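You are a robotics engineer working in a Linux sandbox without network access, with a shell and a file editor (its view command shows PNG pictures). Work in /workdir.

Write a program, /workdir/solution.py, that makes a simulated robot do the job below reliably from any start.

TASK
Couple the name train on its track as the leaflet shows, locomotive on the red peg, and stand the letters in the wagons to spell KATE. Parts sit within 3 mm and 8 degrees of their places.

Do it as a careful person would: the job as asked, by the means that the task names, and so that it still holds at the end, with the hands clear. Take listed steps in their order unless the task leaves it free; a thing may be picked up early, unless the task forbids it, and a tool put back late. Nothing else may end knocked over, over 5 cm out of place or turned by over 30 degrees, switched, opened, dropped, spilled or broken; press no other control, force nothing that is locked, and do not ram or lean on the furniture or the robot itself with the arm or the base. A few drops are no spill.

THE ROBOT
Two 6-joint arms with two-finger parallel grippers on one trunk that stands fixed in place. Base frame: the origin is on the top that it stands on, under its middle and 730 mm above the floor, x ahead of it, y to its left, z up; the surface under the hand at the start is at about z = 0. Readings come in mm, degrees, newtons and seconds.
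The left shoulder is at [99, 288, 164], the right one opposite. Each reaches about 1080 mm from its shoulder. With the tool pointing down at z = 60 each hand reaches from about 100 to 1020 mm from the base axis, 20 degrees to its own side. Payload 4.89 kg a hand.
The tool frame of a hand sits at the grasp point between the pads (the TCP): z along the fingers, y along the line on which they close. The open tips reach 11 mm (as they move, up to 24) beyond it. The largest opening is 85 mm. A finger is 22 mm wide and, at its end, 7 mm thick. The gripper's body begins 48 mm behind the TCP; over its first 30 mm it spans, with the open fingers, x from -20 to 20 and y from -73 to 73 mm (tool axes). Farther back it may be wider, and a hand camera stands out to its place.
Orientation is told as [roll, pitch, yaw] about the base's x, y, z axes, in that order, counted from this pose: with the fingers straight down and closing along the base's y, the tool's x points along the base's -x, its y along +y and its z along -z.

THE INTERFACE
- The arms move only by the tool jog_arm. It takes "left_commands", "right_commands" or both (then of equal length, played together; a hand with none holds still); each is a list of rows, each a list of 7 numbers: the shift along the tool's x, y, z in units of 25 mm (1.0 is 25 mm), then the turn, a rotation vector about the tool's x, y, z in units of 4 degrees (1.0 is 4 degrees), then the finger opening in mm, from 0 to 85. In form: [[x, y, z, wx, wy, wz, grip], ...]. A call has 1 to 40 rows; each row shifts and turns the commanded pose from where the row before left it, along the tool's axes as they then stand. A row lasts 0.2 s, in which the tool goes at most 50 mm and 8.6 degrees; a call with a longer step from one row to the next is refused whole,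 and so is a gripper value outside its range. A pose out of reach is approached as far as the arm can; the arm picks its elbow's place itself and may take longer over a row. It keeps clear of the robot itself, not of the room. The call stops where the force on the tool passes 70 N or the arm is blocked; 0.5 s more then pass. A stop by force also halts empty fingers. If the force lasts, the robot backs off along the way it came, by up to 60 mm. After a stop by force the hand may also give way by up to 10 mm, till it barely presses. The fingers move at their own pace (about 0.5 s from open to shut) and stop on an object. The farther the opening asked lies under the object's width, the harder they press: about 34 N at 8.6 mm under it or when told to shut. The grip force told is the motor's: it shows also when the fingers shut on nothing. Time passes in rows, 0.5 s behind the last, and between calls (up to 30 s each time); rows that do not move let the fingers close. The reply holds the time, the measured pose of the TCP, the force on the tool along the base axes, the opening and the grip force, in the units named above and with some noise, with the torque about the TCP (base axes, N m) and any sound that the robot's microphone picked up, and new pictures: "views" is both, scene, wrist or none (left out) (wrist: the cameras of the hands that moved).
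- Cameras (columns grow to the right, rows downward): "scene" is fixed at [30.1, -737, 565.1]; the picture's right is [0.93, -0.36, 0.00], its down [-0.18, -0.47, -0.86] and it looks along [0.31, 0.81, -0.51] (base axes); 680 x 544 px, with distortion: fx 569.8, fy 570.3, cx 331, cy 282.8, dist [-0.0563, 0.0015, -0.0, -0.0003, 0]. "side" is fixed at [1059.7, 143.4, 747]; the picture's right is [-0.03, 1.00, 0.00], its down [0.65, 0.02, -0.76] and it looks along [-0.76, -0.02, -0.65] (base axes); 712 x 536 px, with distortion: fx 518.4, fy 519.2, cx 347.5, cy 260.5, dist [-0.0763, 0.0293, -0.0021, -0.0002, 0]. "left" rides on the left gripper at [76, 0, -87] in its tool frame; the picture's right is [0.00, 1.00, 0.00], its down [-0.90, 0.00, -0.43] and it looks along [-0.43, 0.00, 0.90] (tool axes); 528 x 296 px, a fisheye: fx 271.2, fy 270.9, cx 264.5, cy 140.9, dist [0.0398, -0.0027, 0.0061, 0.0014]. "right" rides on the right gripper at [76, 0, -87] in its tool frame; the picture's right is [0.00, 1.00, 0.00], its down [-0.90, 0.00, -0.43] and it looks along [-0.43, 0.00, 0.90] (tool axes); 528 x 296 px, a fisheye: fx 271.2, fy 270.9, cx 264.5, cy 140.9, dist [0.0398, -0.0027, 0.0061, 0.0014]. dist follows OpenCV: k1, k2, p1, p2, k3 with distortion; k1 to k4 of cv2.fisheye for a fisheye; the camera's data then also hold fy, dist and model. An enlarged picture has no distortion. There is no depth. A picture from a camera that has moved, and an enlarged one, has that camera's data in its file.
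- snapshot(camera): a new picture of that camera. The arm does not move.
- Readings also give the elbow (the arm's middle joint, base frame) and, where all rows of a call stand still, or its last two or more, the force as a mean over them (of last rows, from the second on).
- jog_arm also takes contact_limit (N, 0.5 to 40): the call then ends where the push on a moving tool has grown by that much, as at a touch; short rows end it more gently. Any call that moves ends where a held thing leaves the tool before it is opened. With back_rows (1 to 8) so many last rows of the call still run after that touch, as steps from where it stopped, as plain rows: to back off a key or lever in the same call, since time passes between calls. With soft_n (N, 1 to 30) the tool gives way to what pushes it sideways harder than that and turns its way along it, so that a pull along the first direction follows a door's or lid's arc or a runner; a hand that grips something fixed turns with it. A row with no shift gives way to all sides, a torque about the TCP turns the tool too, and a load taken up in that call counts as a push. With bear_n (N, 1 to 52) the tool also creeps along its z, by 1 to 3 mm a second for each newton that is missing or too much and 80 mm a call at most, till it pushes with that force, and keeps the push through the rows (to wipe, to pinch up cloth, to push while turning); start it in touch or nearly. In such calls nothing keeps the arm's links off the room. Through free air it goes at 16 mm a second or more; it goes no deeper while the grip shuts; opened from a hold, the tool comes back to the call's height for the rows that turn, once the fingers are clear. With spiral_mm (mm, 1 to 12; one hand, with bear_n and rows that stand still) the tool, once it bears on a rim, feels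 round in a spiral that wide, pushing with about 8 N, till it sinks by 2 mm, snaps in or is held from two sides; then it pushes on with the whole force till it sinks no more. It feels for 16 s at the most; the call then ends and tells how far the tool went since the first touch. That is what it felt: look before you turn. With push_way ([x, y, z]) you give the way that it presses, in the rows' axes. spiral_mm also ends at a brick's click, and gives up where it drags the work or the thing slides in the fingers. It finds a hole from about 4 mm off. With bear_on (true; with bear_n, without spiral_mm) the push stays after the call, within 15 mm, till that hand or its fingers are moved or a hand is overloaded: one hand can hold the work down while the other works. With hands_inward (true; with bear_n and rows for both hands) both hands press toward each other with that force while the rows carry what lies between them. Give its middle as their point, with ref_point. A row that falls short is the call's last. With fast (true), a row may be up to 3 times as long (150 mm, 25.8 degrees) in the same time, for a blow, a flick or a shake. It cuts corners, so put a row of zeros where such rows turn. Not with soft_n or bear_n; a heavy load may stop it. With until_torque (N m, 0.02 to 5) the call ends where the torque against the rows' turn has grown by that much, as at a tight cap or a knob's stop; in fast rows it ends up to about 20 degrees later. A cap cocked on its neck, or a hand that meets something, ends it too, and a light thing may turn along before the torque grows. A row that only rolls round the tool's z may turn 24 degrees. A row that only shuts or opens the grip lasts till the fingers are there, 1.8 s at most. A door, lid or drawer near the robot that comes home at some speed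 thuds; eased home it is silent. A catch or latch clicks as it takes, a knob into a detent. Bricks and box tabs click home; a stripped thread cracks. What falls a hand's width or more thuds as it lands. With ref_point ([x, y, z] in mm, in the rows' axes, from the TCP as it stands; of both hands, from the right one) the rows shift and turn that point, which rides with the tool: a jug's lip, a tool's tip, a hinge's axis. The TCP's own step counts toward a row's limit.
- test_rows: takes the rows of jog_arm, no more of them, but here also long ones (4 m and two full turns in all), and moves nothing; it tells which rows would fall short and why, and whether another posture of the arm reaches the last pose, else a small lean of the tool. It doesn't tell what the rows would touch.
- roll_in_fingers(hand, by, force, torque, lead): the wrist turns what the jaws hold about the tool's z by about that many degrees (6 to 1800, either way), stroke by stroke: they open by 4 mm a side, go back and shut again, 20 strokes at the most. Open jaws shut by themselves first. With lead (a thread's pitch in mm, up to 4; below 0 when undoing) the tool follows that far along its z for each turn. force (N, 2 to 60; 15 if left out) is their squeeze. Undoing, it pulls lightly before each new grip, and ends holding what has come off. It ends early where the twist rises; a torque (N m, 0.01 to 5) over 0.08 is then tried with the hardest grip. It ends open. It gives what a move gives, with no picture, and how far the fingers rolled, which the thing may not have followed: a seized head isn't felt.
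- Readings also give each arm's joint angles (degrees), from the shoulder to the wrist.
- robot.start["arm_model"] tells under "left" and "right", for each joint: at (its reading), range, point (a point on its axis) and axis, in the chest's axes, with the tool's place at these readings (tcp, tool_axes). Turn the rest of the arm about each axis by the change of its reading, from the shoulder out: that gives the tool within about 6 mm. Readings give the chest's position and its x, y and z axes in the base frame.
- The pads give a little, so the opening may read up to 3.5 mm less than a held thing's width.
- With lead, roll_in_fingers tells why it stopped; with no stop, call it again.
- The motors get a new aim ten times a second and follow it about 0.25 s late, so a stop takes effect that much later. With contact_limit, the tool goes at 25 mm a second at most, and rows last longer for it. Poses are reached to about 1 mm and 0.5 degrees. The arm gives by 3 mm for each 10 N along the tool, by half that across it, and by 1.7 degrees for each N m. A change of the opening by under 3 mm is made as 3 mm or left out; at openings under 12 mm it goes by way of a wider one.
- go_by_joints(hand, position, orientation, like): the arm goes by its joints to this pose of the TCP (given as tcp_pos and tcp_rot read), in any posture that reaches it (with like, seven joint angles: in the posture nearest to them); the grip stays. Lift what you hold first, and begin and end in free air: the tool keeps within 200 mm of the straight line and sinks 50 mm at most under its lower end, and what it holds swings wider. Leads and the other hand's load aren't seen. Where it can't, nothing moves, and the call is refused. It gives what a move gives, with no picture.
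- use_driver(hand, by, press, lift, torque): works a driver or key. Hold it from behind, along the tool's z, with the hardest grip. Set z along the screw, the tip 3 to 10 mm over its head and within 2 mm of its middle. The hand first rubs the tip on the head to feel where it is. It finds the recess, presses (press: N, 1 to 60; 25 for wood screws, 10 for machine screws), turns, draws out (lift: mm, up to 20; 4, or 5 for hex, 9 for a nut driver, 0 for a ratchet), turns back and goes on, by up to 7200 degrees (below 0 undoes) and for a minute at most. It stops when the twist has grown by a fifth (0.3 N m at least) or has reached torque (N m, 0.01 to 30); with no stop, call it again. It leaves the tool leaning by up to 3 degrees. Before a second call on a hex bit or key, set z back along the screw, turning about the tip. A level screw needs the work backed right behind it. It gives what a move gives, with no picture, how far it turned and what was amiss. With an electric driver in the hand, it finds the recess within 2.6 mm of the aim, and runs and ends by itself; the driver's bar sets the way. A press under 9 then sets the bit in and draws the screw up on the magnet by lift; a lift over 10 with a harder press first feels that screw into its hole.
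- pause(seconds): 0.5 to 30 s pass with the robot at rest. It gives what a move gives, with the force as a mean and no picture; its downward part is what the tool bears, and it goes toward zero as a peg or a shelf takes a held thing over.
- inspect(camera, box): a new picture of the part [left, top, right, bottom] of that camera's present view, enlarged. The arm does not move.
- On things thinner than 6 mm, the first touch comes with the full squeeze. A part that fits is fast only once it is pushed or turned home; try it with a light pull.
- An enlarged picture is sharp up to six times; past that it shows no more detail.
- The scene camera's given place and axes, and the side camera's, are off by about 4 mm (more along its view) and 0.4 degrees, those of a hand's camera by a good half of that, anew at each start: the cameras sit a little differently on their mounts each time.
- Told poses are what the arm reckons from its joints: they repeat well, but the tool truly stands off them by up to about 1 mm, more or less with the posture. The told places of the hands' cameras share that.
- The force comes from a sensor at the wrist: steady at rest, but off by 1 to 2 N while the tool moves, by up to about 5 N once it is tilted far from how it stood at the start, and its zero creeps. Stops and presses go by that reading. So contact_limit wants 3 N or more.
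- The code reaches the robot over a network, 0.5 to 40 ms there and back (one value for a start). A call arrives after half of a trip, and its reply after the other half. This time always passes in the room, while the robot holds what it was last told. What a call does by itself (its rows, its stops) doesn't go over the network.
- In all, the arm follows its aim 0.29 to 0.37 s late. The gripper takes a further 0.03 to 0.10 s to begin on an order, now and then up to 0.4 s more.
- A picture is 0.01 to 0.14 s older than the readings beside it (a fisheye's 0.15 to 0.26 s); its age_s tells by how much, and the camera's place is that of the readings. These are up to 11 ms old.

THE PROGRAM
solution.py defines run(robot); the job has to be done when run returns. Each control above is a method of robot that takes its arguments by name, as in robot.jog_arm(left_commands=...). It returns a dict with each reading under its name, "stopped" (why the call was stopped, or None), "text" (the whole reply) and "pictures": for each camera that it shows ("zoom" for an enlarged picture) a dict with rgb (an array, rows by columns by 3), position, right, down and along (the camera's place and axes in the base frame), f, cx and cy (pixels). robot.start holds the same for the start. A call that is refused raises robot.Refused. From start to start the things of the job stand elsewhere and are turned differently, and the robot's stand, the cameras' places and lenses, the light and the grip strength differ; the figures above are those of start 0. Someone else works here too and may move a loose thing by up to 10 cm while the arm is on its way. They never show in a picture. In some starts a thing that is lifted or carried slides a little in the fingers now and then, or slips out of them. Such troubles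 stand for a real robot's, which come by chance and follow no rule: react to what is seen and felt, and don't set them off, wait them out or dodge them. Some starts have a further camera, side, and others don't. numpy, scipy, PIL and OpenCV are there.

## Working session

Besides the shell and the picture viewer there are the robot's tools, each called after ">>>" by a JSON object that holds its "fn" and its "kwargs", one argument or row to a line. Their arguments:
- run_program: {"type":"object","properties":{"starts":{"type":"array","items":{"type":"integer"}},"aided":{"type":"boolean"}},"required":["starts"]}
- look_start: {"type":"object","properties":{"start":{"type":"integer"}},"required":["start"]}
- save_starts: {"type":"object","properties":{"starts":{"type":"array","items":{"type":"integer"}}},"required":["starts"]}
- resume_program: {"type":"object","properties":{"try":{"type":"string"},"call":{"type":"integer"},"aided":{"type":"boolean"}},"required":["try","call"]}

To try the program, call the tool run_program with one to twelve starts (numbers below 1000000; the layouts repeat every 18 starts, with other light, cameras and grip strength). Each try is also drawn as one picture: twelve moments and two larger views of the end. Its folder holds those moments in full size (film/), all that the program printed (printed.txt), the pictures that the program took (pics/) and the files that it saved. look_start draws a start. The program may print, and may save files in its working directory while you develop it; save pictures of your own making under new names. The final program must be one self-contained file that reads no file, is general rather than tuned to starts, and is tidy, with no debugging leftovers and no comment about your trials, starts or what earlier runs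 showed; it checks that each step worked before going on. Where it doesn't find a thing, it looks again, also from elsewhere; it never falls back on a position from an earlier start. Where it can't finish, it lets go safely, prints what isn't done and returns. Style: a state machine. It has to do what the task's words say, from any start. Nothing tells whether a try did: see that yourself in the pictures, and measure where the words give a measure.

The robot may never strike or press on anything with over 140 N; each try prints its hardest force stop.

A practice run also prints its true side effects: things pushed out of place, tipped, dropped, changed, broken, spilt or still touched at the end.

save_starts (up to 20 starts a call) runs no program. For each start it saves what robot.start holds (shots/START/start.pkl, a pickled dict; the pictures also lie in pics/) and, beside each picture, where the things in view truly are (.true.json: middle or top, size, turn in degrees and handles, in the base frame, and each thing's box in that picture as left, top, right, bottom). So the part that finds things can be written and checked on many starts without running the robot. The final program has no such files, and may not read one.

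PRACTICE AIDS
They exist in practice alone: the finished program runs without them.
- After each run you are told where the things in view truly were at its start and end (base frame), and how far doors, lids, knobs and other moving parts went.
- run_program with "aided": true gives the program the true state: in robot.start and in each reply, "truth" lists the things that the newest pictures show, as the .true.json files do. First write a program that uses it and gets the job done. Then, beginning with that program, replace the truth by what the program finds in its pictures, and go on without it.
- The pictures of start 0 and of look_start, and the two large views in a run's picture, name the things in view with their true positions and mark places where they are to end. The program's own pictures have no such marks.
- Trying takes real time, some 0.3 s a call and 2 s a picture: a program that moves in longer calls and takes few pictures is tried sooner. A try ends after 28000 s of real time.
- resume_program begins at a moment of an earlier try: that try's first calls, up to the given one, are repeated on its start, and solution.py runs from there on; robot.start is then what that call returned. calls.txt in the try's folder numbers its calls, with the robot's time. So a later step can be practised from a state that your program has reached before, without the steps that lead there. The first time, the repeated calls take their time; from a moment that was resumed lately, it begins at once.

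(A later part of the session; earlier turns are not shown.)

```bash
cd /workdir && cat src/f_job.py && cat dev/trace.py && cat dev/o_plan.py && cat dev/common.py
```

```text
# --------------------------------------------------------------------------------------- job

STEPS = ['locomotive'] + ['wagon'] * len(WORD) + list(WORD)
TRIES_PER_STEP = 10
IN_HAND = np.array([6, 0.5, 6, 3, 12, 1.5])


@dataclass
class Plan:
    """How a part is moved: to its place in the train, or first to the pose called stop."""
    hand: Hand
    grasp: Grasp
    stop: np.ndarray = None


class Job:
    """The state machine. Each state is a method that returns the next one."""

    def __init__(self, robot):
        self.place = Workplace(robot)
        self.step = self.part = self.plan = self.last_seen = self.reading = None
        self.tries = {}
        self.failed_grasps = []

    def run(self):
        state = self.begin
        while state:
            try:
                state = state()
            except Mishap as mishap:
                self.trouble = str(mishap)
                state = self.recover

    # Getting to know the table

    def begin(self):
        for hand in self.place.hands:
            hand.follow(line(hand.aim, shifted(hand.aim, max(0.0, 400 - hand.aim[2, 3]) * Z)))
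        for hand in self.place.hands:
            self.place.travel(hand, hand.rest)
        return self.find_leaflet

    def find_leaflet(self):
        best = None
        for y, slant in ((0, 40), (-120, 32), (120, 32)):
            looked = self.place.look(np.array([590.0, y, 110]), 330, 600, slant, (180, 165, 195))
            if looked:
                poses = [pose((x, y + aside, 0), turn(Z, yaw))
                         for x in range(400, 651, 30) for aside in range(-200, 201, 50) for yaw in range(-120, -55, 5)]
                sighting = looked[1].find(Thing('leaflet', None), poses, 30, LEVEL)
                if not best or sighting.merit > best.merit:
                    best = sighting
                if best.merit > 0.6:
                    break
        self.place.leaflet = best.thing if best and best.merit > 0.3 else None
        return self.survey

    def survey(self):
        for spot in FIRST_VIEWS:
            self.place.overlook(spot)
        for spot in FURTHER_VIEWS:
            if not self.place.track:
                self.place.overlook(spot, slant=28)
        if not self.place.track:
            self.trouble = 'the track was not found'
            return self.give_up
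        return self.calibrate

    def calibrate(self):
        """Has each hand look at the red peg from four sides, to learn how its camera sits."""
        track = self.place.track
        for hand in self.place.hands[::-1]:
            looks = []
            for bearing in (0, 90, 180, 270):
                looked = self.place.look(apply(track.pose, (TRACK_PEG + 25, 0, 14)), 70, 230, 24,
                                         (bearing - 20, bearing, bearing + 20), [hand])
                sighting = looked and looked[1].find(track, [track.pose], 10, LOOSE, 1)
                if sighting and sighting.score > 0.5:
                    looks.append((looked[1].camera, sighting))
            if looks:
                hand.calibrate(track, looks)
        return self.choose

    # Fetching a part

    def choose(self):
        """Takes up the first step that is not done, with the likeliest part for it."""
        self.step = next((step for step in range(len(STEPS)) if step not in self.place.train), None)
        if self.step is None:
            return self.inspect
        self.tries[self.step] = self.tries.get(self.step, 0) + 1
        if self.tries[self.step] > TRIES_PER_STEP:
            return self.give_up
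        parts = self.candidates()
        if not parts:
            return self.search
        self.part = min(parts, key=self.awkwardness)
        return self.examine

    def candidates(self):
        return [thing for thing in self.place.loose if thing.kind == STEPS[self.step]]

    def awkwardness(self, part):
        failures = sum(np.linalg.norm(middle - part.middle) < 15 for middle, _, _ in self.failed_grasps)
        return np.linalg.norm(part.middle - self.goal()[:3, 3]) + 300 * failures + 1500 * max(0, 0.55 - part.merit)

    def search(self):
        """Looks over the table again, beginning where the part was last seen."""
        near = self.goal()[:2, 3] if self.last_seen is None else self.last_seen[:2]
        spots = sorted(FIRST_VIEWS + FURTHER_VIEWS, key=lambda spot: np.linalg.norm(spot - near))
        bearings = 120 * self.tries[self.step] + np.arange(-60, 61, 30)
        for spot in [near, *spots]:
            self.place.overlook(spot, bearings, 22)
            if self.candidates():
                break
        self.trouble = 'the part was not found'
        return self.choose

    def examine(self):
        """Looks at the part and its neighbours from near by; at a standing letter from before its face."""
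        part, bearings = self.part, range(0, 360, 30)
        if part.kind in WORD and part.tilt < 45:
            face = np.degrees(np.arctan2(part.pose[1, 1], part.pose[0, 1]))
            bearings = [face + side + aside for side in (0, 180) for aside in (-40, -20, 20, 40)]
        self.last_seen = part.middle
        looked = self.place.look(part.middle, 105, 280, 36, bearings) or self.place.look(part.middle, 105, 330, 20)
        if looked:
            self.place.take_note(looked[1])
        found = [thing for thing in self.candidates() if np.linalg.norm(thing.middle - part.middle) < 25]
        if not found:
            self.trouble = 'the part is no longer where it was'
            return self.choose if self.candidates() else self.search
        self.part = part = found[0]
        if part.kind == WORD[0] and self.reading is None:
            self.reading = part.pose[:3, 0]
        elif part.kind in 'AT' and part.pose[:3, 0] @ self.reading < 0:
            part.pose = part.pose @ pose(rotation=turn(Z, 180))
        return self.accept if self.is_home(part) else self.make_plan

    def goal(self, step=None):
        """Where the part of a step belongs: on the track behind the last peg, or in its wagon's slot."""
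        step = self.step if step is None else step
        if STEPS[step] in WORD:
            return self.support(step).pose @ pose(SLOT_FLOOR * Z)
        hitches = [HITCH[kind] for kind in STEPS[:step + 1]]
        ring = np.array([TRACK_PEG + 2 * sum(hitches[:-1]), 0, GROOVE_FLOOR])
        if step:
            peg_at = apply(inverse(self.place.track.pose) @ self.support(step).pose, hitches[-2] * X)
            ring[:2] = np.clip(ring[0], peg_at[0] - 0.3, peg_at[0] + 0.3), peg_at[1] / 2
        return self.place.track.pose @ pose(ring + hitches[-1] * X)

    def support(self, step):
        """The part of the train that the part of this step is joined to."""
        return self.place.train[step - (len(WORD) if STEPS[step] in WORD else 1)] if step else self.place.track

    def is_home(self, part, step=None):
        distance, angle = gap(self.goal(step), part.pose)
        return distance < 2.0 and angle < 5

    def make_plan(self):
        """Finds a hand and a grasp that take the part to its place, else to where it can be taken anew."""
        picks = self.picks(self.part)
        for stop, hand, grasp in itertools.chain(self.direct(picks), self.indirect(picks)):
            if self.can_do(hand, grasp, self.goal() if stop is None else stop):
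                self.plan = Plan(hand, grasp, stop)
                return self.pick
        self.failed_grasps.append((self.part.middle, None, None))
        self.trouble = 'no hand finds a way to take the part'
        return self.choose

    def picks(self, part):
        """The hands and grasps that have room at the part, with what speaks against each."""
        picks = []
        for hand, grasp in itertools.product(self.place.hands, GRASPS[part.kind]):
            tool = part.pose @ grasp.tool
            room = self.room_at(hand, grasp, part, grasp.opening)
            if room >= 0:
                failures = sum(np.linalg.norm(middle - part.middle) < 15 and (by, way) == (hand, grasp)
                               for middle, by, way in self.failed_grasps)
                picks.append((grasp.cost + 3 * failures + max(0, 1 - room / 4) + self.strain(hand, tool), hand, grasp))
        return sorted(picks, key=lambda pick: pick[0])

    def room_at(self, hand, grasp, part, opening):
        """The least room that the hand has in coming to the part and closing on it."""
        tool = part.pose @ grasp.tool
        tips = carried(tool, finger_balls(grasp.width))
        if angle_between(tool[:3, 2], -Z) > 64 or (tips[:, 2] - tips[:, 3]).min() < part.corners[:, 2].min() + 0.5:
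            return -np.inf
        room = self.place.room(hand, tool, grasp.width, part)
        for back in (0, 25, 55):
            if room >= 0:
                room = min(room, self.place.room(hand, backed(tool, back), opening, part))
        return room

    @staticmethod
    def strain(hand, tool):
        return 6 * max(0, hand.linkage.posture(tool).stretch - 0.6) + max(0, angle_between(tool[:3, 2], -Z) - 25) / 20

    def fits(self, hand, grasp, where):
        """Whether the hand has room to put the part down at this pose and to let go."""
        placed = Thing(self.part.kind, where)
        loose, self.place.loose = self.place.loose, [thing for thing in self.place.loose if thing is not self.part]
        room = self.room_at(hand, grasp, placed, grasp.width + 10)
        self.place.loose = loose
        return room >= 0

    def direct(self, picks):
        goal = self.goal()
        picks = [(cost + self.strain(hand, goal @ grasp.tool), hand, grasp) for cost, hand, grasp in picks if self.fits(hand, grasp, goal)]
        return [(None, hand, grasp) for _, hand, grasp in sorted(picks, key=lambda pick: pick[0])[:12]]

    def indirect(self, picks):
        """Stops on the table that bring the part nearer to upright, or within reach of the other hand."""
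        part, shape = self.part, self.part.shape
        spots = self.place.free_spots((part.middle + self.goal()[:3, 3]) / 2)[:6]
        for up in shape.rests[:1 if part.tilt < 135 else 3]:
            level = swing(part.pose[:3, :3] @ up, Z) @ part.pose[:3, :3]
            for spot, yaw in itertools.product(spots, (0, 45, -45, 90, -90, 135, -135, 180)):
                rotation = turn(Z, yaw) @ level
                stop = pose(spot - rotation @ shape.middle, rotation)
                stop[2, 3] -= apply(stop, shape.corners)[:, 2].min()
                usable = [(stop, hand, grasp) for _, hand, grasp in picks[:10] if self.fits(hand, grasp, stop)]
                if usable and (up[2] < 0.9 or self.direct(self.picks(Thing(part.kind, stop)))):
                    yield from usable[:2]

    def can_do(self, hand, grasp, where):
        """Whether there are ways to the part and on from there, and the arm reaches all along them."""
        at_part, at_end = self.part.pose @ grasp.tool, where @ grasp.tool
        above, load = backed(at_part, 55), carried(inverse(grasp.tool), load_balls(self.part.shape))
        there = next(self.place.ways(hand, hand.aim, above, grasp.opening, None, self.part), None)
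        hand.load = self.part
        onward = there and next(self.place.ways(hand, at_part, at_end, grasp.width, load), None)
        hand.load = None
        if not onward:
            return False
        self.place.park(self.place.other(hand))
        return hand.reaches(there + line(above, at_part) + onward)

    def pick(self):
        """Looks once more from just above the part, takes it, and lifts it."""
        hand, grasp, part = self.plan.hand, self.plan.grasp, self.part
        self.failed_grasps.append((part.middle, hand, grasp))
        hand.opening = grasp.opening
        if not self.place.travel(hand, backed(part.pose @ grasp.tool, 55), part):
            raise Mishap('the hand finds no way to the part')
        view = self.place.view(hand, part.middle, 1.3 * part.shape.radius)
        sighting = view.find(part, [part.pose], 10, LOOSE / 4, 1)
        distance, angle = gap(sighting.thing.pose, part.pose)
        if sighting.merit < GOOD_ENOUGH or distance > 7 or angle > 7:
            self.trouble = 'the part is no longer where it was'
            return self.choose
        part.pose = view.fit(part, part.pose, np.repeat([1.0, 0.6], 3) * max(1, distance / 2, angle / 2)).thing.pose
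        tool = part.pose @ grasp.tool
        if hand.feel_to(backed(tool, 35), 5) > 2 or hand.feel_to(tool, 2.5) > 2.5:
            raise Mishap('the fingers met something on their way to the part')
        hand.grip(0.0)
        if abs(hand.width - grasp.width) > 4:
            raise Mishap('the fingers did not close on the part as meant')
        hand.take(part)
        hand.hold[1, 3] -= apply(hand.hold, grasp.tool[:3, 3])[1]
        self.place.loose.remove(part)
        if hand.feel_to(shifted(hand.aim, 14 * (part.pose[:3, 2] if part.tilt < 12 else Z)), 3, 15) > 5:
            raise Mishap('the part did not come free')
        return self.put_in_place if self.plan.stop is None else self.set_down

    # Putting it down

    def check_load(self):
        hand = self.plan.hand
        if abs(hand.width - self.plan.grasp.width) > 5:
            raise Mishap('the part has left the fingers')

    def sight_load(self, view):
        """Measures how the part sits in the fingers."""
        hand, part = self.plan.hand, self.part
        self.check_load()
        axes = hand.tool[:3, :3]
        poses = [nudged(part.pose, np.r_[depth * axes[:, 2], pitch * axes[:, 1]], part.landmark)
                 for pitch in range(-30, 31, 6) for depth in (0, 6)]
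        free = view.find(part, poses, 10, IN_HAND, 5, axes)
        firm = view.fit(part, part.pose, np.array([0.8, 0.3, 0.6, 0.6, 0.8, 0.5]), axes)
        best = free if free.score > firm.score + 0.03 else firm
        if best.score < GOOD_ENOUGH:
            raise Mishap('the part is not seen in the fingers')
        part.pose = best.thing.pose
        hand.take(part)

    def sight_train(self, view, step):
        """Measures the track and the part that the one of this step is joined to."""
        track, support = self.place.track, self.support(step)
        sighting = view.fit(track, track.pose, SETTLED * (1, 1, 1, 0.5, 0.5, 0.5))
        if sighting.score > GOOD_ENOUGH:
            change = sighting.thing.pose @ inverse(track.pose)
            for thing in (track, *self.place.train.values()):
                thing.pose = change @ thing.pose
        if support is not track:
            sighting = view.fit(support, support.pose, SETTLED * (1, 1, 0.5, 1, 1, 1))
            support.pose = sighting.thing.pose if sighting.score > GOOD_ENOUGH else support.pose
        if sighting.score <= GOOD_ENOUGH:
            raise Mishap('the train is not where it was')

    def sight_joint(self):
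        """Measures the held part and its place in one picture."""
        goal = self.goal()
        joint = apply(goal, (-HITCH[self.part.kind] / 2, 0, 15) if self.part.kind in HITCH else (0, 0, 5))
        view = self.place.view(self.plan.hand, (joint + self.part.middle) / 2, 62)
        self.sight_load(view)
        self.sight_train(view, self.step)

    def tool_for(self, where, height=0.0):
        return shifted(where @ inverse(self.plan.hand.hold), height * Z)

    def put_in_place(self):
        """Lines the part up over its place, lowers it by feel, and lets go once it is seen to be home."""
        hand = self.plan.hand
        if not self.place.travel(hand, self.tool_for(self.goal(), 40)):
            raise Mishap('the hand finds no way to the train')
        for _ in range(5):
            self.sight_joint()
            for _ in range(3):
                if hand.feel_to(self.tool_for(self.goal(), 13), 4) > 3:
                    raise Mishap('the part met something above its place')
                self.sight_joint()
                if np.linalg.norm((self.tool_for(self.goal()) - hand.tool)[:2, 3]) < 0.6:
                    break
            hand.feel_to(shifted(hand.aim, (self.tool_for(self.goal(), -0.8) - hand.tool)[2, 3] * Z), 1.2)
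            self.sight_joint()
            if self.is_home(self.part):
                return self.let_go
            hand.follow(line(hand.aim, shifted(hand.aim, 18 * Z), 5))
        raise Mishap('the part does not go into its place')

    def set_down(self):
        """Stands the part on the table, to take it anew."""
        hand, stop = self.plan.hand, self.plan.stop
        if not self.place.travel(hand, self.tool_for(stop, BOARD_HEIGHT + 25)):
            raise Mishap('the hand finds no way to a free spot')
        self.sight_load(self.place.view(hand, self.part.middle, 1.3 * self.part.shape.radius))
        hand.feel_to(self.tool_for(stop, BOARD_HEIGHT + 5), 4)
        hand.feel_to(self.tool_for(stop, -3), 1.2, 4)
        self.release(hand)
        return self.choose

    def release(self, hand):
        """Opens the fingers a little and draws them off the part."""
        part, hand.load = hand.load, None
        if part:
            part.merit = 1.0
            self.place.loose.append(part)
            self.last_seen = part.middle
        hand.grip(min(max(hand.width + 10, hand.opening), WIDE_OPEN))
        hand.feel_to(backed(hand.aim, 50), 5, 15)

    def let_go(self):
        """Lets go, and sees that the part stays where it belongs."""
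        hand, part = self.plan.hand, self.part
        self.release(hand)
        view = self.place.view(hand, part.middle, 70)
        view.blockers.append(part)
        self.sight_train(view, self.step)
        sighting = view.fit(part, part.pose, np.repeat([1.5, 2.0], 3))
        part.pose = sighting.thing.pose
        if sighting.score > GOOD_ENOUGH and self.is_home(part):
            return self.accept
        self.trouble = 'the part did not stay in its place'
        return self.choose

    def accept(self):
        self.place.loose.remove(self.part)
        self.place.train[self.step] = self.part
        self.failed_grasps, self.last_seen = [], None
        return self.choose

    # Ending

    def recover(self):
        print('MISHAP', self.trouble)
        return None

    def inspect(self):
        for hand in self.place.hands:
            self.place.park(hand)
        return None

    def give_up(self):
        print('Not done:', self.trouble)
        return None


def run(robot):
    Job(robot).run()


# ---- dev tracing
import time as _time, pickle as _pickle, sys as _sys
np.set_printoptions(suppress=True, linewidth=200)
_T = dict(n=0, t=0.0, view=None, items=[], log=open('trace.txt', 'w'), truth=None, t0=_time.time())
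def _log(*a):
    print(f"[{_T['t']:.0f}]", *a, file=_T['log'], flush=True)
def _desc(t):
    R = t.pose[:3, :3]
    return f"{t.kind} {t.middle.round(1)} yaw {np.degrees(np.arctan2(R[1,0],R[0,0])):.1f} tilt {t.tilt:.1f}"
def _flush():
    v = _T['view']
    if v is None: return
    im = cv2.resize(v._rgb, None, fx=1.5, fy=1.5, interpolation=cv2.INTER_CUBIC)
    for kind, p, known, text in _T['items']:
        t = Thing(kind, p)
        P = apply(p, t.shape.edges[t.shape.edges_from(apply(inverse(p), v.eye))])
        keep = v.blockers; v.blockers = [Thing(b.kind, q, b.shape) for b, q in v._blockers if b is not known]
        for u in v.project(P[v.shows(P)]):
            cv2.circle(im, tuple(((u + .5) * 24 - 8).astype(int)), 12, (255, 0, 255), -1, cv2.LINE_AA, 4)
        v.blockers = keep
        cv2.putText(im, text, tuple((v.project(t.landmark) * 1.5).clip(30, 700).astype(int)), 0, 0.7, (255, 255, 0), 2)
    cv2.imwrite(f"v{v._n:03d}.jpg", im[:, :, ::-1], [cv2.IMWRITE_JPEG_QUALITY, 85])
    _T['view'], _T['items'] = None, []
def _wrap(cls, name, after):
    f = getattr(cls, name)
    def g(self, *a, **k):
        r = f(self, *a, **k); after(self, r, *a, **k); return r
    g.__name__ = name; setattr(cls, name, g)
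def _view_init(self, r, picture, camera, blockers=()):
    _flush(); _T['n'] += 1; self._n = _T['n']; self._rgb = picture['rgb']; _T['view'] = self
    self._blockers = [(b, b.pose.copy()) for b in blockers]
    _pickle.dump(dict(png=cv2.imencode('.png', picture['rgb'])[1], f=picture['f'], cx=picture['cx'], cy=picture['cy'], camera=camera, width=_T.get('width'),
                      blockers=[(b.kind, b.pose) for b in blockers], state=_T.get('state'), part=_T['job'].part and (_T['job'].part.kind, _T['job'].part.pose)), open(f"v{self._n:03d}.pkl", 'wb'))
    _log('  view', self._n)
_wrap(View, '__init__', _view_init)
_depth = [0]
def _traced(name):
    f = getattr(View, name)
    def g(self, known, *a, **k):
        _depth[0] += 1
        try: r = f(self, known, *a, **k)
        finally: _depth[0] -= 1
        if not _depth[0]:
            if known.pose is not None:
                _log(f'    {name} {known.kind} s{r.score:.2f} sh{r.shown:.2f} d', to_twist(inverse(known.pose) @ r.thing.pose).round(2))
                _T['items'] = [i for i in _T['items'] if i[2] is not known]
            elif r.merit > 0.3: _log(f'    seen {_desc(r.thing)} s{r.score:.2f} sh{r.shown:.2f}')
            if known.pose is not None or r.merit > 0.3: _T['items'].append((known.kind, r.thing.pose, known, f'{r.score:.2f}'))
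        return r
    setattr(View, name, g)
_traced('fit'); _traced('find')
_wrap(Hand, 'feel_to', lambda s, r, goal, *a, **k: _log(f'  feel {s.side} to {goal[:3,3].round(1)} off {(s.tool-goal)[:3,3].round(1)} F {_T["F"][s.side]}'))
_wrap(Hand, 'grip', lambda s, r, o: _log(f'  grip {o:.0f} -> {s.width} F {_T["F"][s.side]}'))
_wrap(Hand, 'reaches', lambda s, r, p: r or _log('  unreachable', s.side, p[-1][:3, 3].round(), _T['text'][:200]))
_wrap(Workplace, 'travel', lambda s, r, h, g, *a, **k: _log(f'  travel {h.side} {g[:3,3].round()} tilt {angle_between(g[:3,2],-Z):.0f} {r}'))
_cal = Hand.calibrate
def _calibrate(self, track, looks):
    m = self.mount; _cal(self, track, looks); _log('  mount', self.side, len(looks), to_twist(inverse(m) @ self.mount).round(2), _desc(track))
Hand.calibrate = _calibrate
_hv = Hand.view
def _hand_view(self, *a, **k):
    _T['width'] = self.width; return _hv(self, *a, **k)
Hand.view = _hand_view
_wrap(Job, 'is_home', lambda s, r, part, step=None: _log('  home?', r, part.kind, to_twist(inverse(s.goal(step)) @ part.pose).round(2)))
def _state(name):
    f = getattr(Job, name)
    def g(self):
        _T['state'] = name; _T['job'] = self
        extra = ''
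        if name in ('examine', 'make_plan'): extra = _desc(self.part)
        if name == 'pick':
            G = self.plan.grasp; extra = f"{self.plan.hand.side} w{G.width} o{G.opening} cost {G.cost:.1f} z {G.tool[:3,2].round(2)} x {G.tool[:3,0].round(2)} stop {None if self.plan.stop is None else self.plan.stop[:3,3].round()}"
        if name in ('recover', 'give_up', 'search'): extra = getattr(self, 'trouble', ''); print(f"[{_T['t']:.0f}] {name} step {self.step}: {extra}")
        _log(name.upper(), f'step {self.step} call {_T.get("calls")}', extra)
        return f(self)
    g.__name__ = name; setattr(Job, name, g)
for _n in ('begin find_leaflet survey calibrate choose search examine make_plan pick put_in_place set_down let_go accept recover inspect give_up finish find_track put_aside').split():
    if hasattr(Job, _n): _state(_n)
class _Robot:
    def __init__(self, robot): self._r = robot; self.start = robot.start; self.Refused = robot.Refused
    def __getattr__(self, name):
        def call(**k):
            _T['calls'] = _T.get('calls', 0) + 1
            r = getattr(self._r, name)(**k)
            _T['t'] = r.get('time_s', _T['t']); _T['text'] = r['text']
            if 'left_ft_force' in r: _T['F'] = {s: r[s + '_ft_force'] for s in ('left', 'right')}
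            if r['stopped']: _log('  STOPPED', r['stopped'][:150])
            snd = [f'{a}: {b}' for a, b in r.items() if 'sound' in a or 'heard' in a or 'microphone' in a]
            if snd: _log('  SOUND', snd)
            return r
        return call
_run = run
def run(robot):
    try:
        _run(_Robot(robot))
    finally:
        _flush(); j = _T['job']
        print(f"end t={_T['t']:.0f} calls={_T.get('calls')} views={_T['n']} real={_time.time()-_T['t0']:.0f} cpu={_time.process_time():.0f} tries={list(j.tries.values())} placed={len(j.place.train)}")
import sys; sys.path.insert(0,'dev')
from common import *
g=load('a_geometry.py','b_parts.py','c_vision.py','d_arm.py','e_cell.py','f_job.py'); globals().update(g)
np.set_printoptions(suppress=True,linewidth=200)
KIND={v:k for k,v in NAMES.items()}
class Fake:
    class Refused(Exception): pass
    def __init__(s,n): s.start=pickle.load(open(f'shots/{n}/start.pkl','rb'))
    def test_rows(s,**k): return dict(text='every row is in reach')
def thing_of(t,way=0):
    k=KIND[t['name']]; R=turn(Z,t['yaw'])
    if t['tilt']>60: R=R@turn(X,t['tilt']*(1 if way%2 else -1))
    elif t['tilt']>2: R=R@turn(turn(Z,90*way)@X,t['tilt'])
    th=Thing(k,pose(np.array(t['centre'])-R@SHAPES[k].middle,R)); th.merit=0.7
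    if k in HITCH and t['tilt']>2: th.pose[2,3]-=th.corners[:,2].min()
    return th
def setup(s,way=0):
    job=Job(Fake(s)); P=job.place
    for h in P.hands: h.tool=h.aim=h.rest.copy()
    for t in truth(s):
        if t['name'] not in KIND: continue
        th=thing_of(t,way)
        if th.kind=='track': th.pose[2,3]=0; P.track=th
        elif th.kind=='leaflet': P.leaflet=th
        else: P.loose.append(th)
    class V:
        def clutter(s,p,r): return 0.0
    P.overviews=[V()]
    return job
if __name__=='__main__':
  for s in map(int,sys.argv[1:]):
    job=setup(s,s); P=job.place; out=[]; t0=time.time()
    for step in range(9):
        job.step=step
        if not job.candidates(): out.append(STEPS[step]+' missing'); continue
        job.part=min(job.candidates(),key=job.awkwardness)
        for rep in range(3):
            n=len(job.picks(job.part)); st=job.make_plan()
            if st!=job.pick: out.append(f'FAIL{step} {job.part.middle.round()} picks {n}'); break
            G=job.plan.grasp
            out.append(f"{STEPS[step][0]}:{job.plan.hand.side[0]}{G.cost:.1f}({n})"+('' if job.plan.stop is None else f'>{job.plan.stop[:2,3].round()}'))
            if job.plan.stop is None: break
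            job.part.pose=job.plan.stop
        job.part.pose=job.goal(); job.accept()
    print(s,f'{time.time()-t0:.0f}s',*out)
import sys, pickle, json, glob, time
sys.path.insert(0, 'dev')
from mont import mont
def load(*names):
    g = {}
    import types
    m = types.ModuleType('sol'); sys.modules['sol'] = m
    src = ''.join(open(f'src/{n}').read() for n in names)
    open('/tmp/sol_cat.py', 'w').write(src)
    exec(compile(src, '/tmp/sol_cat.py', 'exec'), m.__dict__)
    return {k: v for k, v in m.__dict__.items() if not k.startswith('__')}
def truth(s):
    things = {}
    for f in glob.glob(f'shots/{s % 18}/pics/*.true.json'):
        for t in json.load(open(f))['things']:
            things[(t['name'], tuple(t['centre']))] = t
    return list(things.values())
import numpy as np, cv2
def cam_of(p):
    from scipy.spatial.transform import Rotation
    T = np.eye(4); T[:3, :3] = Rotation.from_matrix(np.array([p['right'], p['down'], p['along']]).T).as_matrix(); T[:3, 3] = p['position']; return T
def overlay(g, view, things, k=2, texts=None, rgb=None):
    im = cv2.resize((view.image if rgb is None else rgb).clip(0, 255).astype(np.uint8), None, fx=k, fy=k, interpolation=cv2.INTER_CUBIC)
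    for i, t in enumerate(things):
        e = t.shape.edges_from(g['apply'](g['inverse'](t.pose), view.eye))
        P = g['apply'](t.pose, t.shape.edges[e]); uv = view.project(P); sh = view.shows(P, but=t)
        for u, s in zip(uv, sh):
            if np.abs(u).max() < 3000: cv2.circle(im, tuple(((u + .5) * k * 16 - 8).astype(int)), 14, (255, 0, 255) if s else (0, 120, 255), -1, cv2.LINE_AA, 4)
        if texts is not None:
            u = (view.project(g['apply'](t.pose, t.shape.landmark)) * k).clip(30, 528 * k - 90).astype(int)
            cv2.putText(im, texts[i], tuple(u + [-30, 50]), 0, 0.45 * k, (255, 255, 0), 2)
    return im
NAMES = {'wagon': 'toy wagon', 'locomotive': 'toy locomotive', 'track': 'train track', 'leaflet': 'name train leaflet', 'K': 'red letter', 'A': 'yellow letter', 'T': 'green letter', 'E': 'purple letter', 'L': 'teal letter', 'N': 'pink letter'}
```

View /workdir/start0/pics/000_side.png

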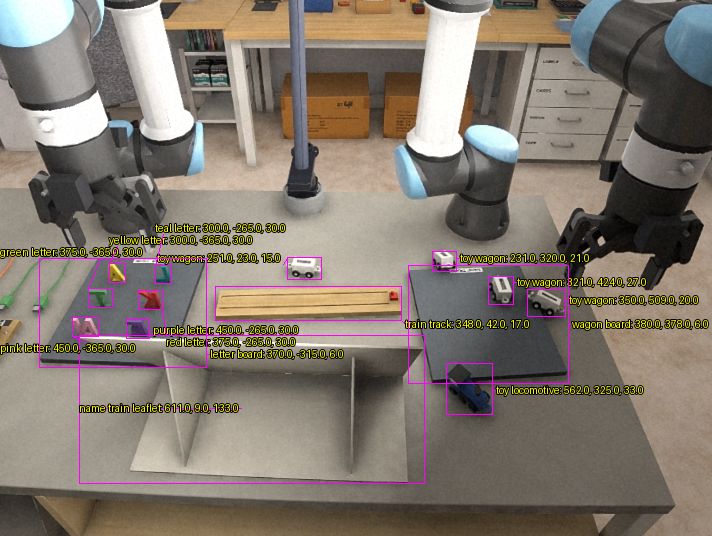

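```bash
cd /workdir && ls runs runs/007_start15 | head -80; sed -n 1,120p runs/007_start15/trace.txt | cut -c1-150 | grep -v seen
```

```text
runs:
002_start0
003_start1
004_start15
005_start15
006_start0
006_start12
006_start13
006_start14
006_start3
006_start4
006_start5
006_start7
006_start9
007_start15

runs/007_start15:
calls.txt
film
film.png
pics
printed.txt
solution.py
trace.txt
v001.jpg
v001.pkl
v002.jpg
v002.pkl
v003.jpg
v003.pkl
v004.jpg
v004.pkl
v005.jpg
v005.pkl
v006.jpg
v006.pkl
v007.jpg
v007.pkl
v008.jpg
v008.pkl
v009.jpg
v009.pkl
v010.jpg
v010.pkl
v011.jpg
v011.pkl
v012.jpg
v012.pkl
v013.jpg
v013.pkl
v014.jpg
v014.pkl
v015.jpg
v015.pkl
v016.jpg
v016.pkl
v017.jpg
v017.pkl
v018.jpg
v018.pkl
v019.jpg
v019.pkl
v020.jpg
v020.pkl
v021.jpg
v021.pkl
v022.jpg
v022.pkl
v023.jpg
v023.pkl
v024.jpg
v024.pkl
v025.jpg
v025.pkl
v026.jpg
v026.pkl
v027.jpg
v027.pkl
v028.jpg
v028.pkl
[0] BEGIN step None call None 
[9]   travel left [125. 150. 650.] tilt 0 True
[15]   travel right [ 125. -150.  650.] tilt 0 True
[15] FIND_LEAFLET step None call 6 
[18]   travel right [308.  -0. 520.] tilt 24 True
[18]   view 1
[21]   travel right [375. -63. 556.] tilt 16 True
[21]   view 2
[21] SURVEY step None call 12 
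[25]   travel right [384.  -0. 363.] tilt 2 True
[25]   view 3
[30]   travel right [185. -53. 363.] tilt 2 True
[30]   view 4
[39]   travel right [ 125. -150.  650.] tilt 0 True
[43]   travel left [153. 211. 363.] tilt 2 True
[43]   view 5
[50]   travel left [383. 211. 363.] tilt 2 True
[50]   view 6
[57]   travel left [391. 390. 363.] tilt 2 True
[57]   view 7
[65]   travel left [214. 358. 363.] tilt 2 True
[65]   view 8
[76]   travel left [125. 150. 650.] tilt 0 True
[81]   travel right [ 414. -157.  363.] tilt 2 True
[81]   view 9
[90]   travel right [ 215. -149.  363.] tilt 2 True
[90]   view 10
[100]   travel right [ 245. -367.  363.] tilt 2 True
[100]   view 11
[113]   travel right [ 414. -367.  363.] tilt 2 True
[113]   view 12
[113] CALIBRATE step None call 46 
[132]   travel right [305. 148. 148.] tilt 8 True
[132]   view 13
[132]     find track s0.90 sh0.33 d [ 3.56  1.41 -1.85  0.49 -0.54 -0.08]
[143]   travel right [295. 157. 148.] tilt 8 True
[143]   view 14
[143]     find track s0.87 sh0.41 d [-0.07  7.09 -2.36  0.43 -0.49 -0.07]
[147]   travel right [290. 153. 148.] tilt 8 True
[147]   view 15
[147]     find track s0.92 sh0.37 d [-2.85  5.56 -3.17  0.76 -0.52 -0.2 ]
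[152]   travel right [295. 143. 148.] tilt 8 True
[152]   view 16
[152]     find track s0.85 sh0.33 d [-2.02 -0.11 -2.51 -0.03 -0.46 -0.17]
[152]   mount right 4 [-3.02  1.18 -3.18  0.03 -0.16 -0.03] track [303.3  10.3  16.8] yaw -89.0 tilt 0.0
[158]   travel right [ 125. -150.  650.] tilt 0 True
[164]   travel left [308. 152. 147.] tilt 8 True
[164]   view 17
[164]     find track s0.91 sh0.35 d [ 0.17 -0.25 -1.71  0.5  -0.09  0.41]
[167]   travel left [304. 157. 147.] tilt 8 True
[167]   view 18
[167]     find track s0.76 sh0.40 d [ 4.12  0.1  -2.74  0.12  0.13  0.29]
[174]   travel left [294. 153. 147.] tilt 8 True
[174]   view 19
[174]     find track s0.57 sh0.39 d [ -0.27  10.88 -17.63   9.4    0.91   0.54]
[179]   travel left [298. 143. 147.] tilt 8 True
[179]   view 20
[179]     find track s0.85 sh0.33 d [-2.02  1.46 -1.76 -0.19 -0.28  0.26]
[179]   mount left 4 [ 0.2  -1.29 -3.34 -0.01 -0.13 -0.04] track [304.5  10.1  16.1] yaw -88.7 tilt 0.0
[179] CHOOSE step None call 74 
[179] EXAMINE step 0 call 74 locomotive [494.  300.4  25. ] yaw 93.8 tilt 0.4
[182]   travel left [463. 247. 193.] tilt 20 True
[182]   view 21
[182]   home? False locomotive [-161.49  194.55  -11.71    0.95    0.06 -177.7 ]
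[182] MAKE_PLAN step 0 call 77 locomotive [492.7 299.2  26.5] yaw 93.6 tilt 0.6
[182] CHOOSE step 0 call 77 
[182] EXAMINE step 0 call 77 locomotive [492.7 299.2  26.5] yaw 93.6 tilt 0.6
[190]   travel left [461. 246. 194.] tilt 20 True
[190]   view 22
[190]   home? False locomotive [-161.6   194.8   -11.55    0.91    0.03 -177.61]
[190] MAKE_PLAN step 0 call 80 locomotive [493.  299.3  26.6] yaw 93.7 tilt 0.6
[190] CHOOSE step 0 call 80 
[190] EXAMINE step 0 call 80 locomotive [493.  299.3  26.6] yaw 93.7 tilt 0.6
[196]   travel left [462. 246. 194.] tilt 20 True
[196]   view 23
[196]   home? False locomotive [-161.61  194.81  -11.62    0.91    0.09 -177.61]
[196] MAKE_PLAN step 0 call 83 locomotive [492.9 299.3  26.5] yaw 93.7 tilt 0.6
[196] CHOOSE step 0 call 83 
[196] EXAMINE step 0 call 83 locomotive [492.9 299.3  26.5] yaw 93.7 tilt 0.6
[202]   travel left [462. 246. 194.] tilt 20 True
```

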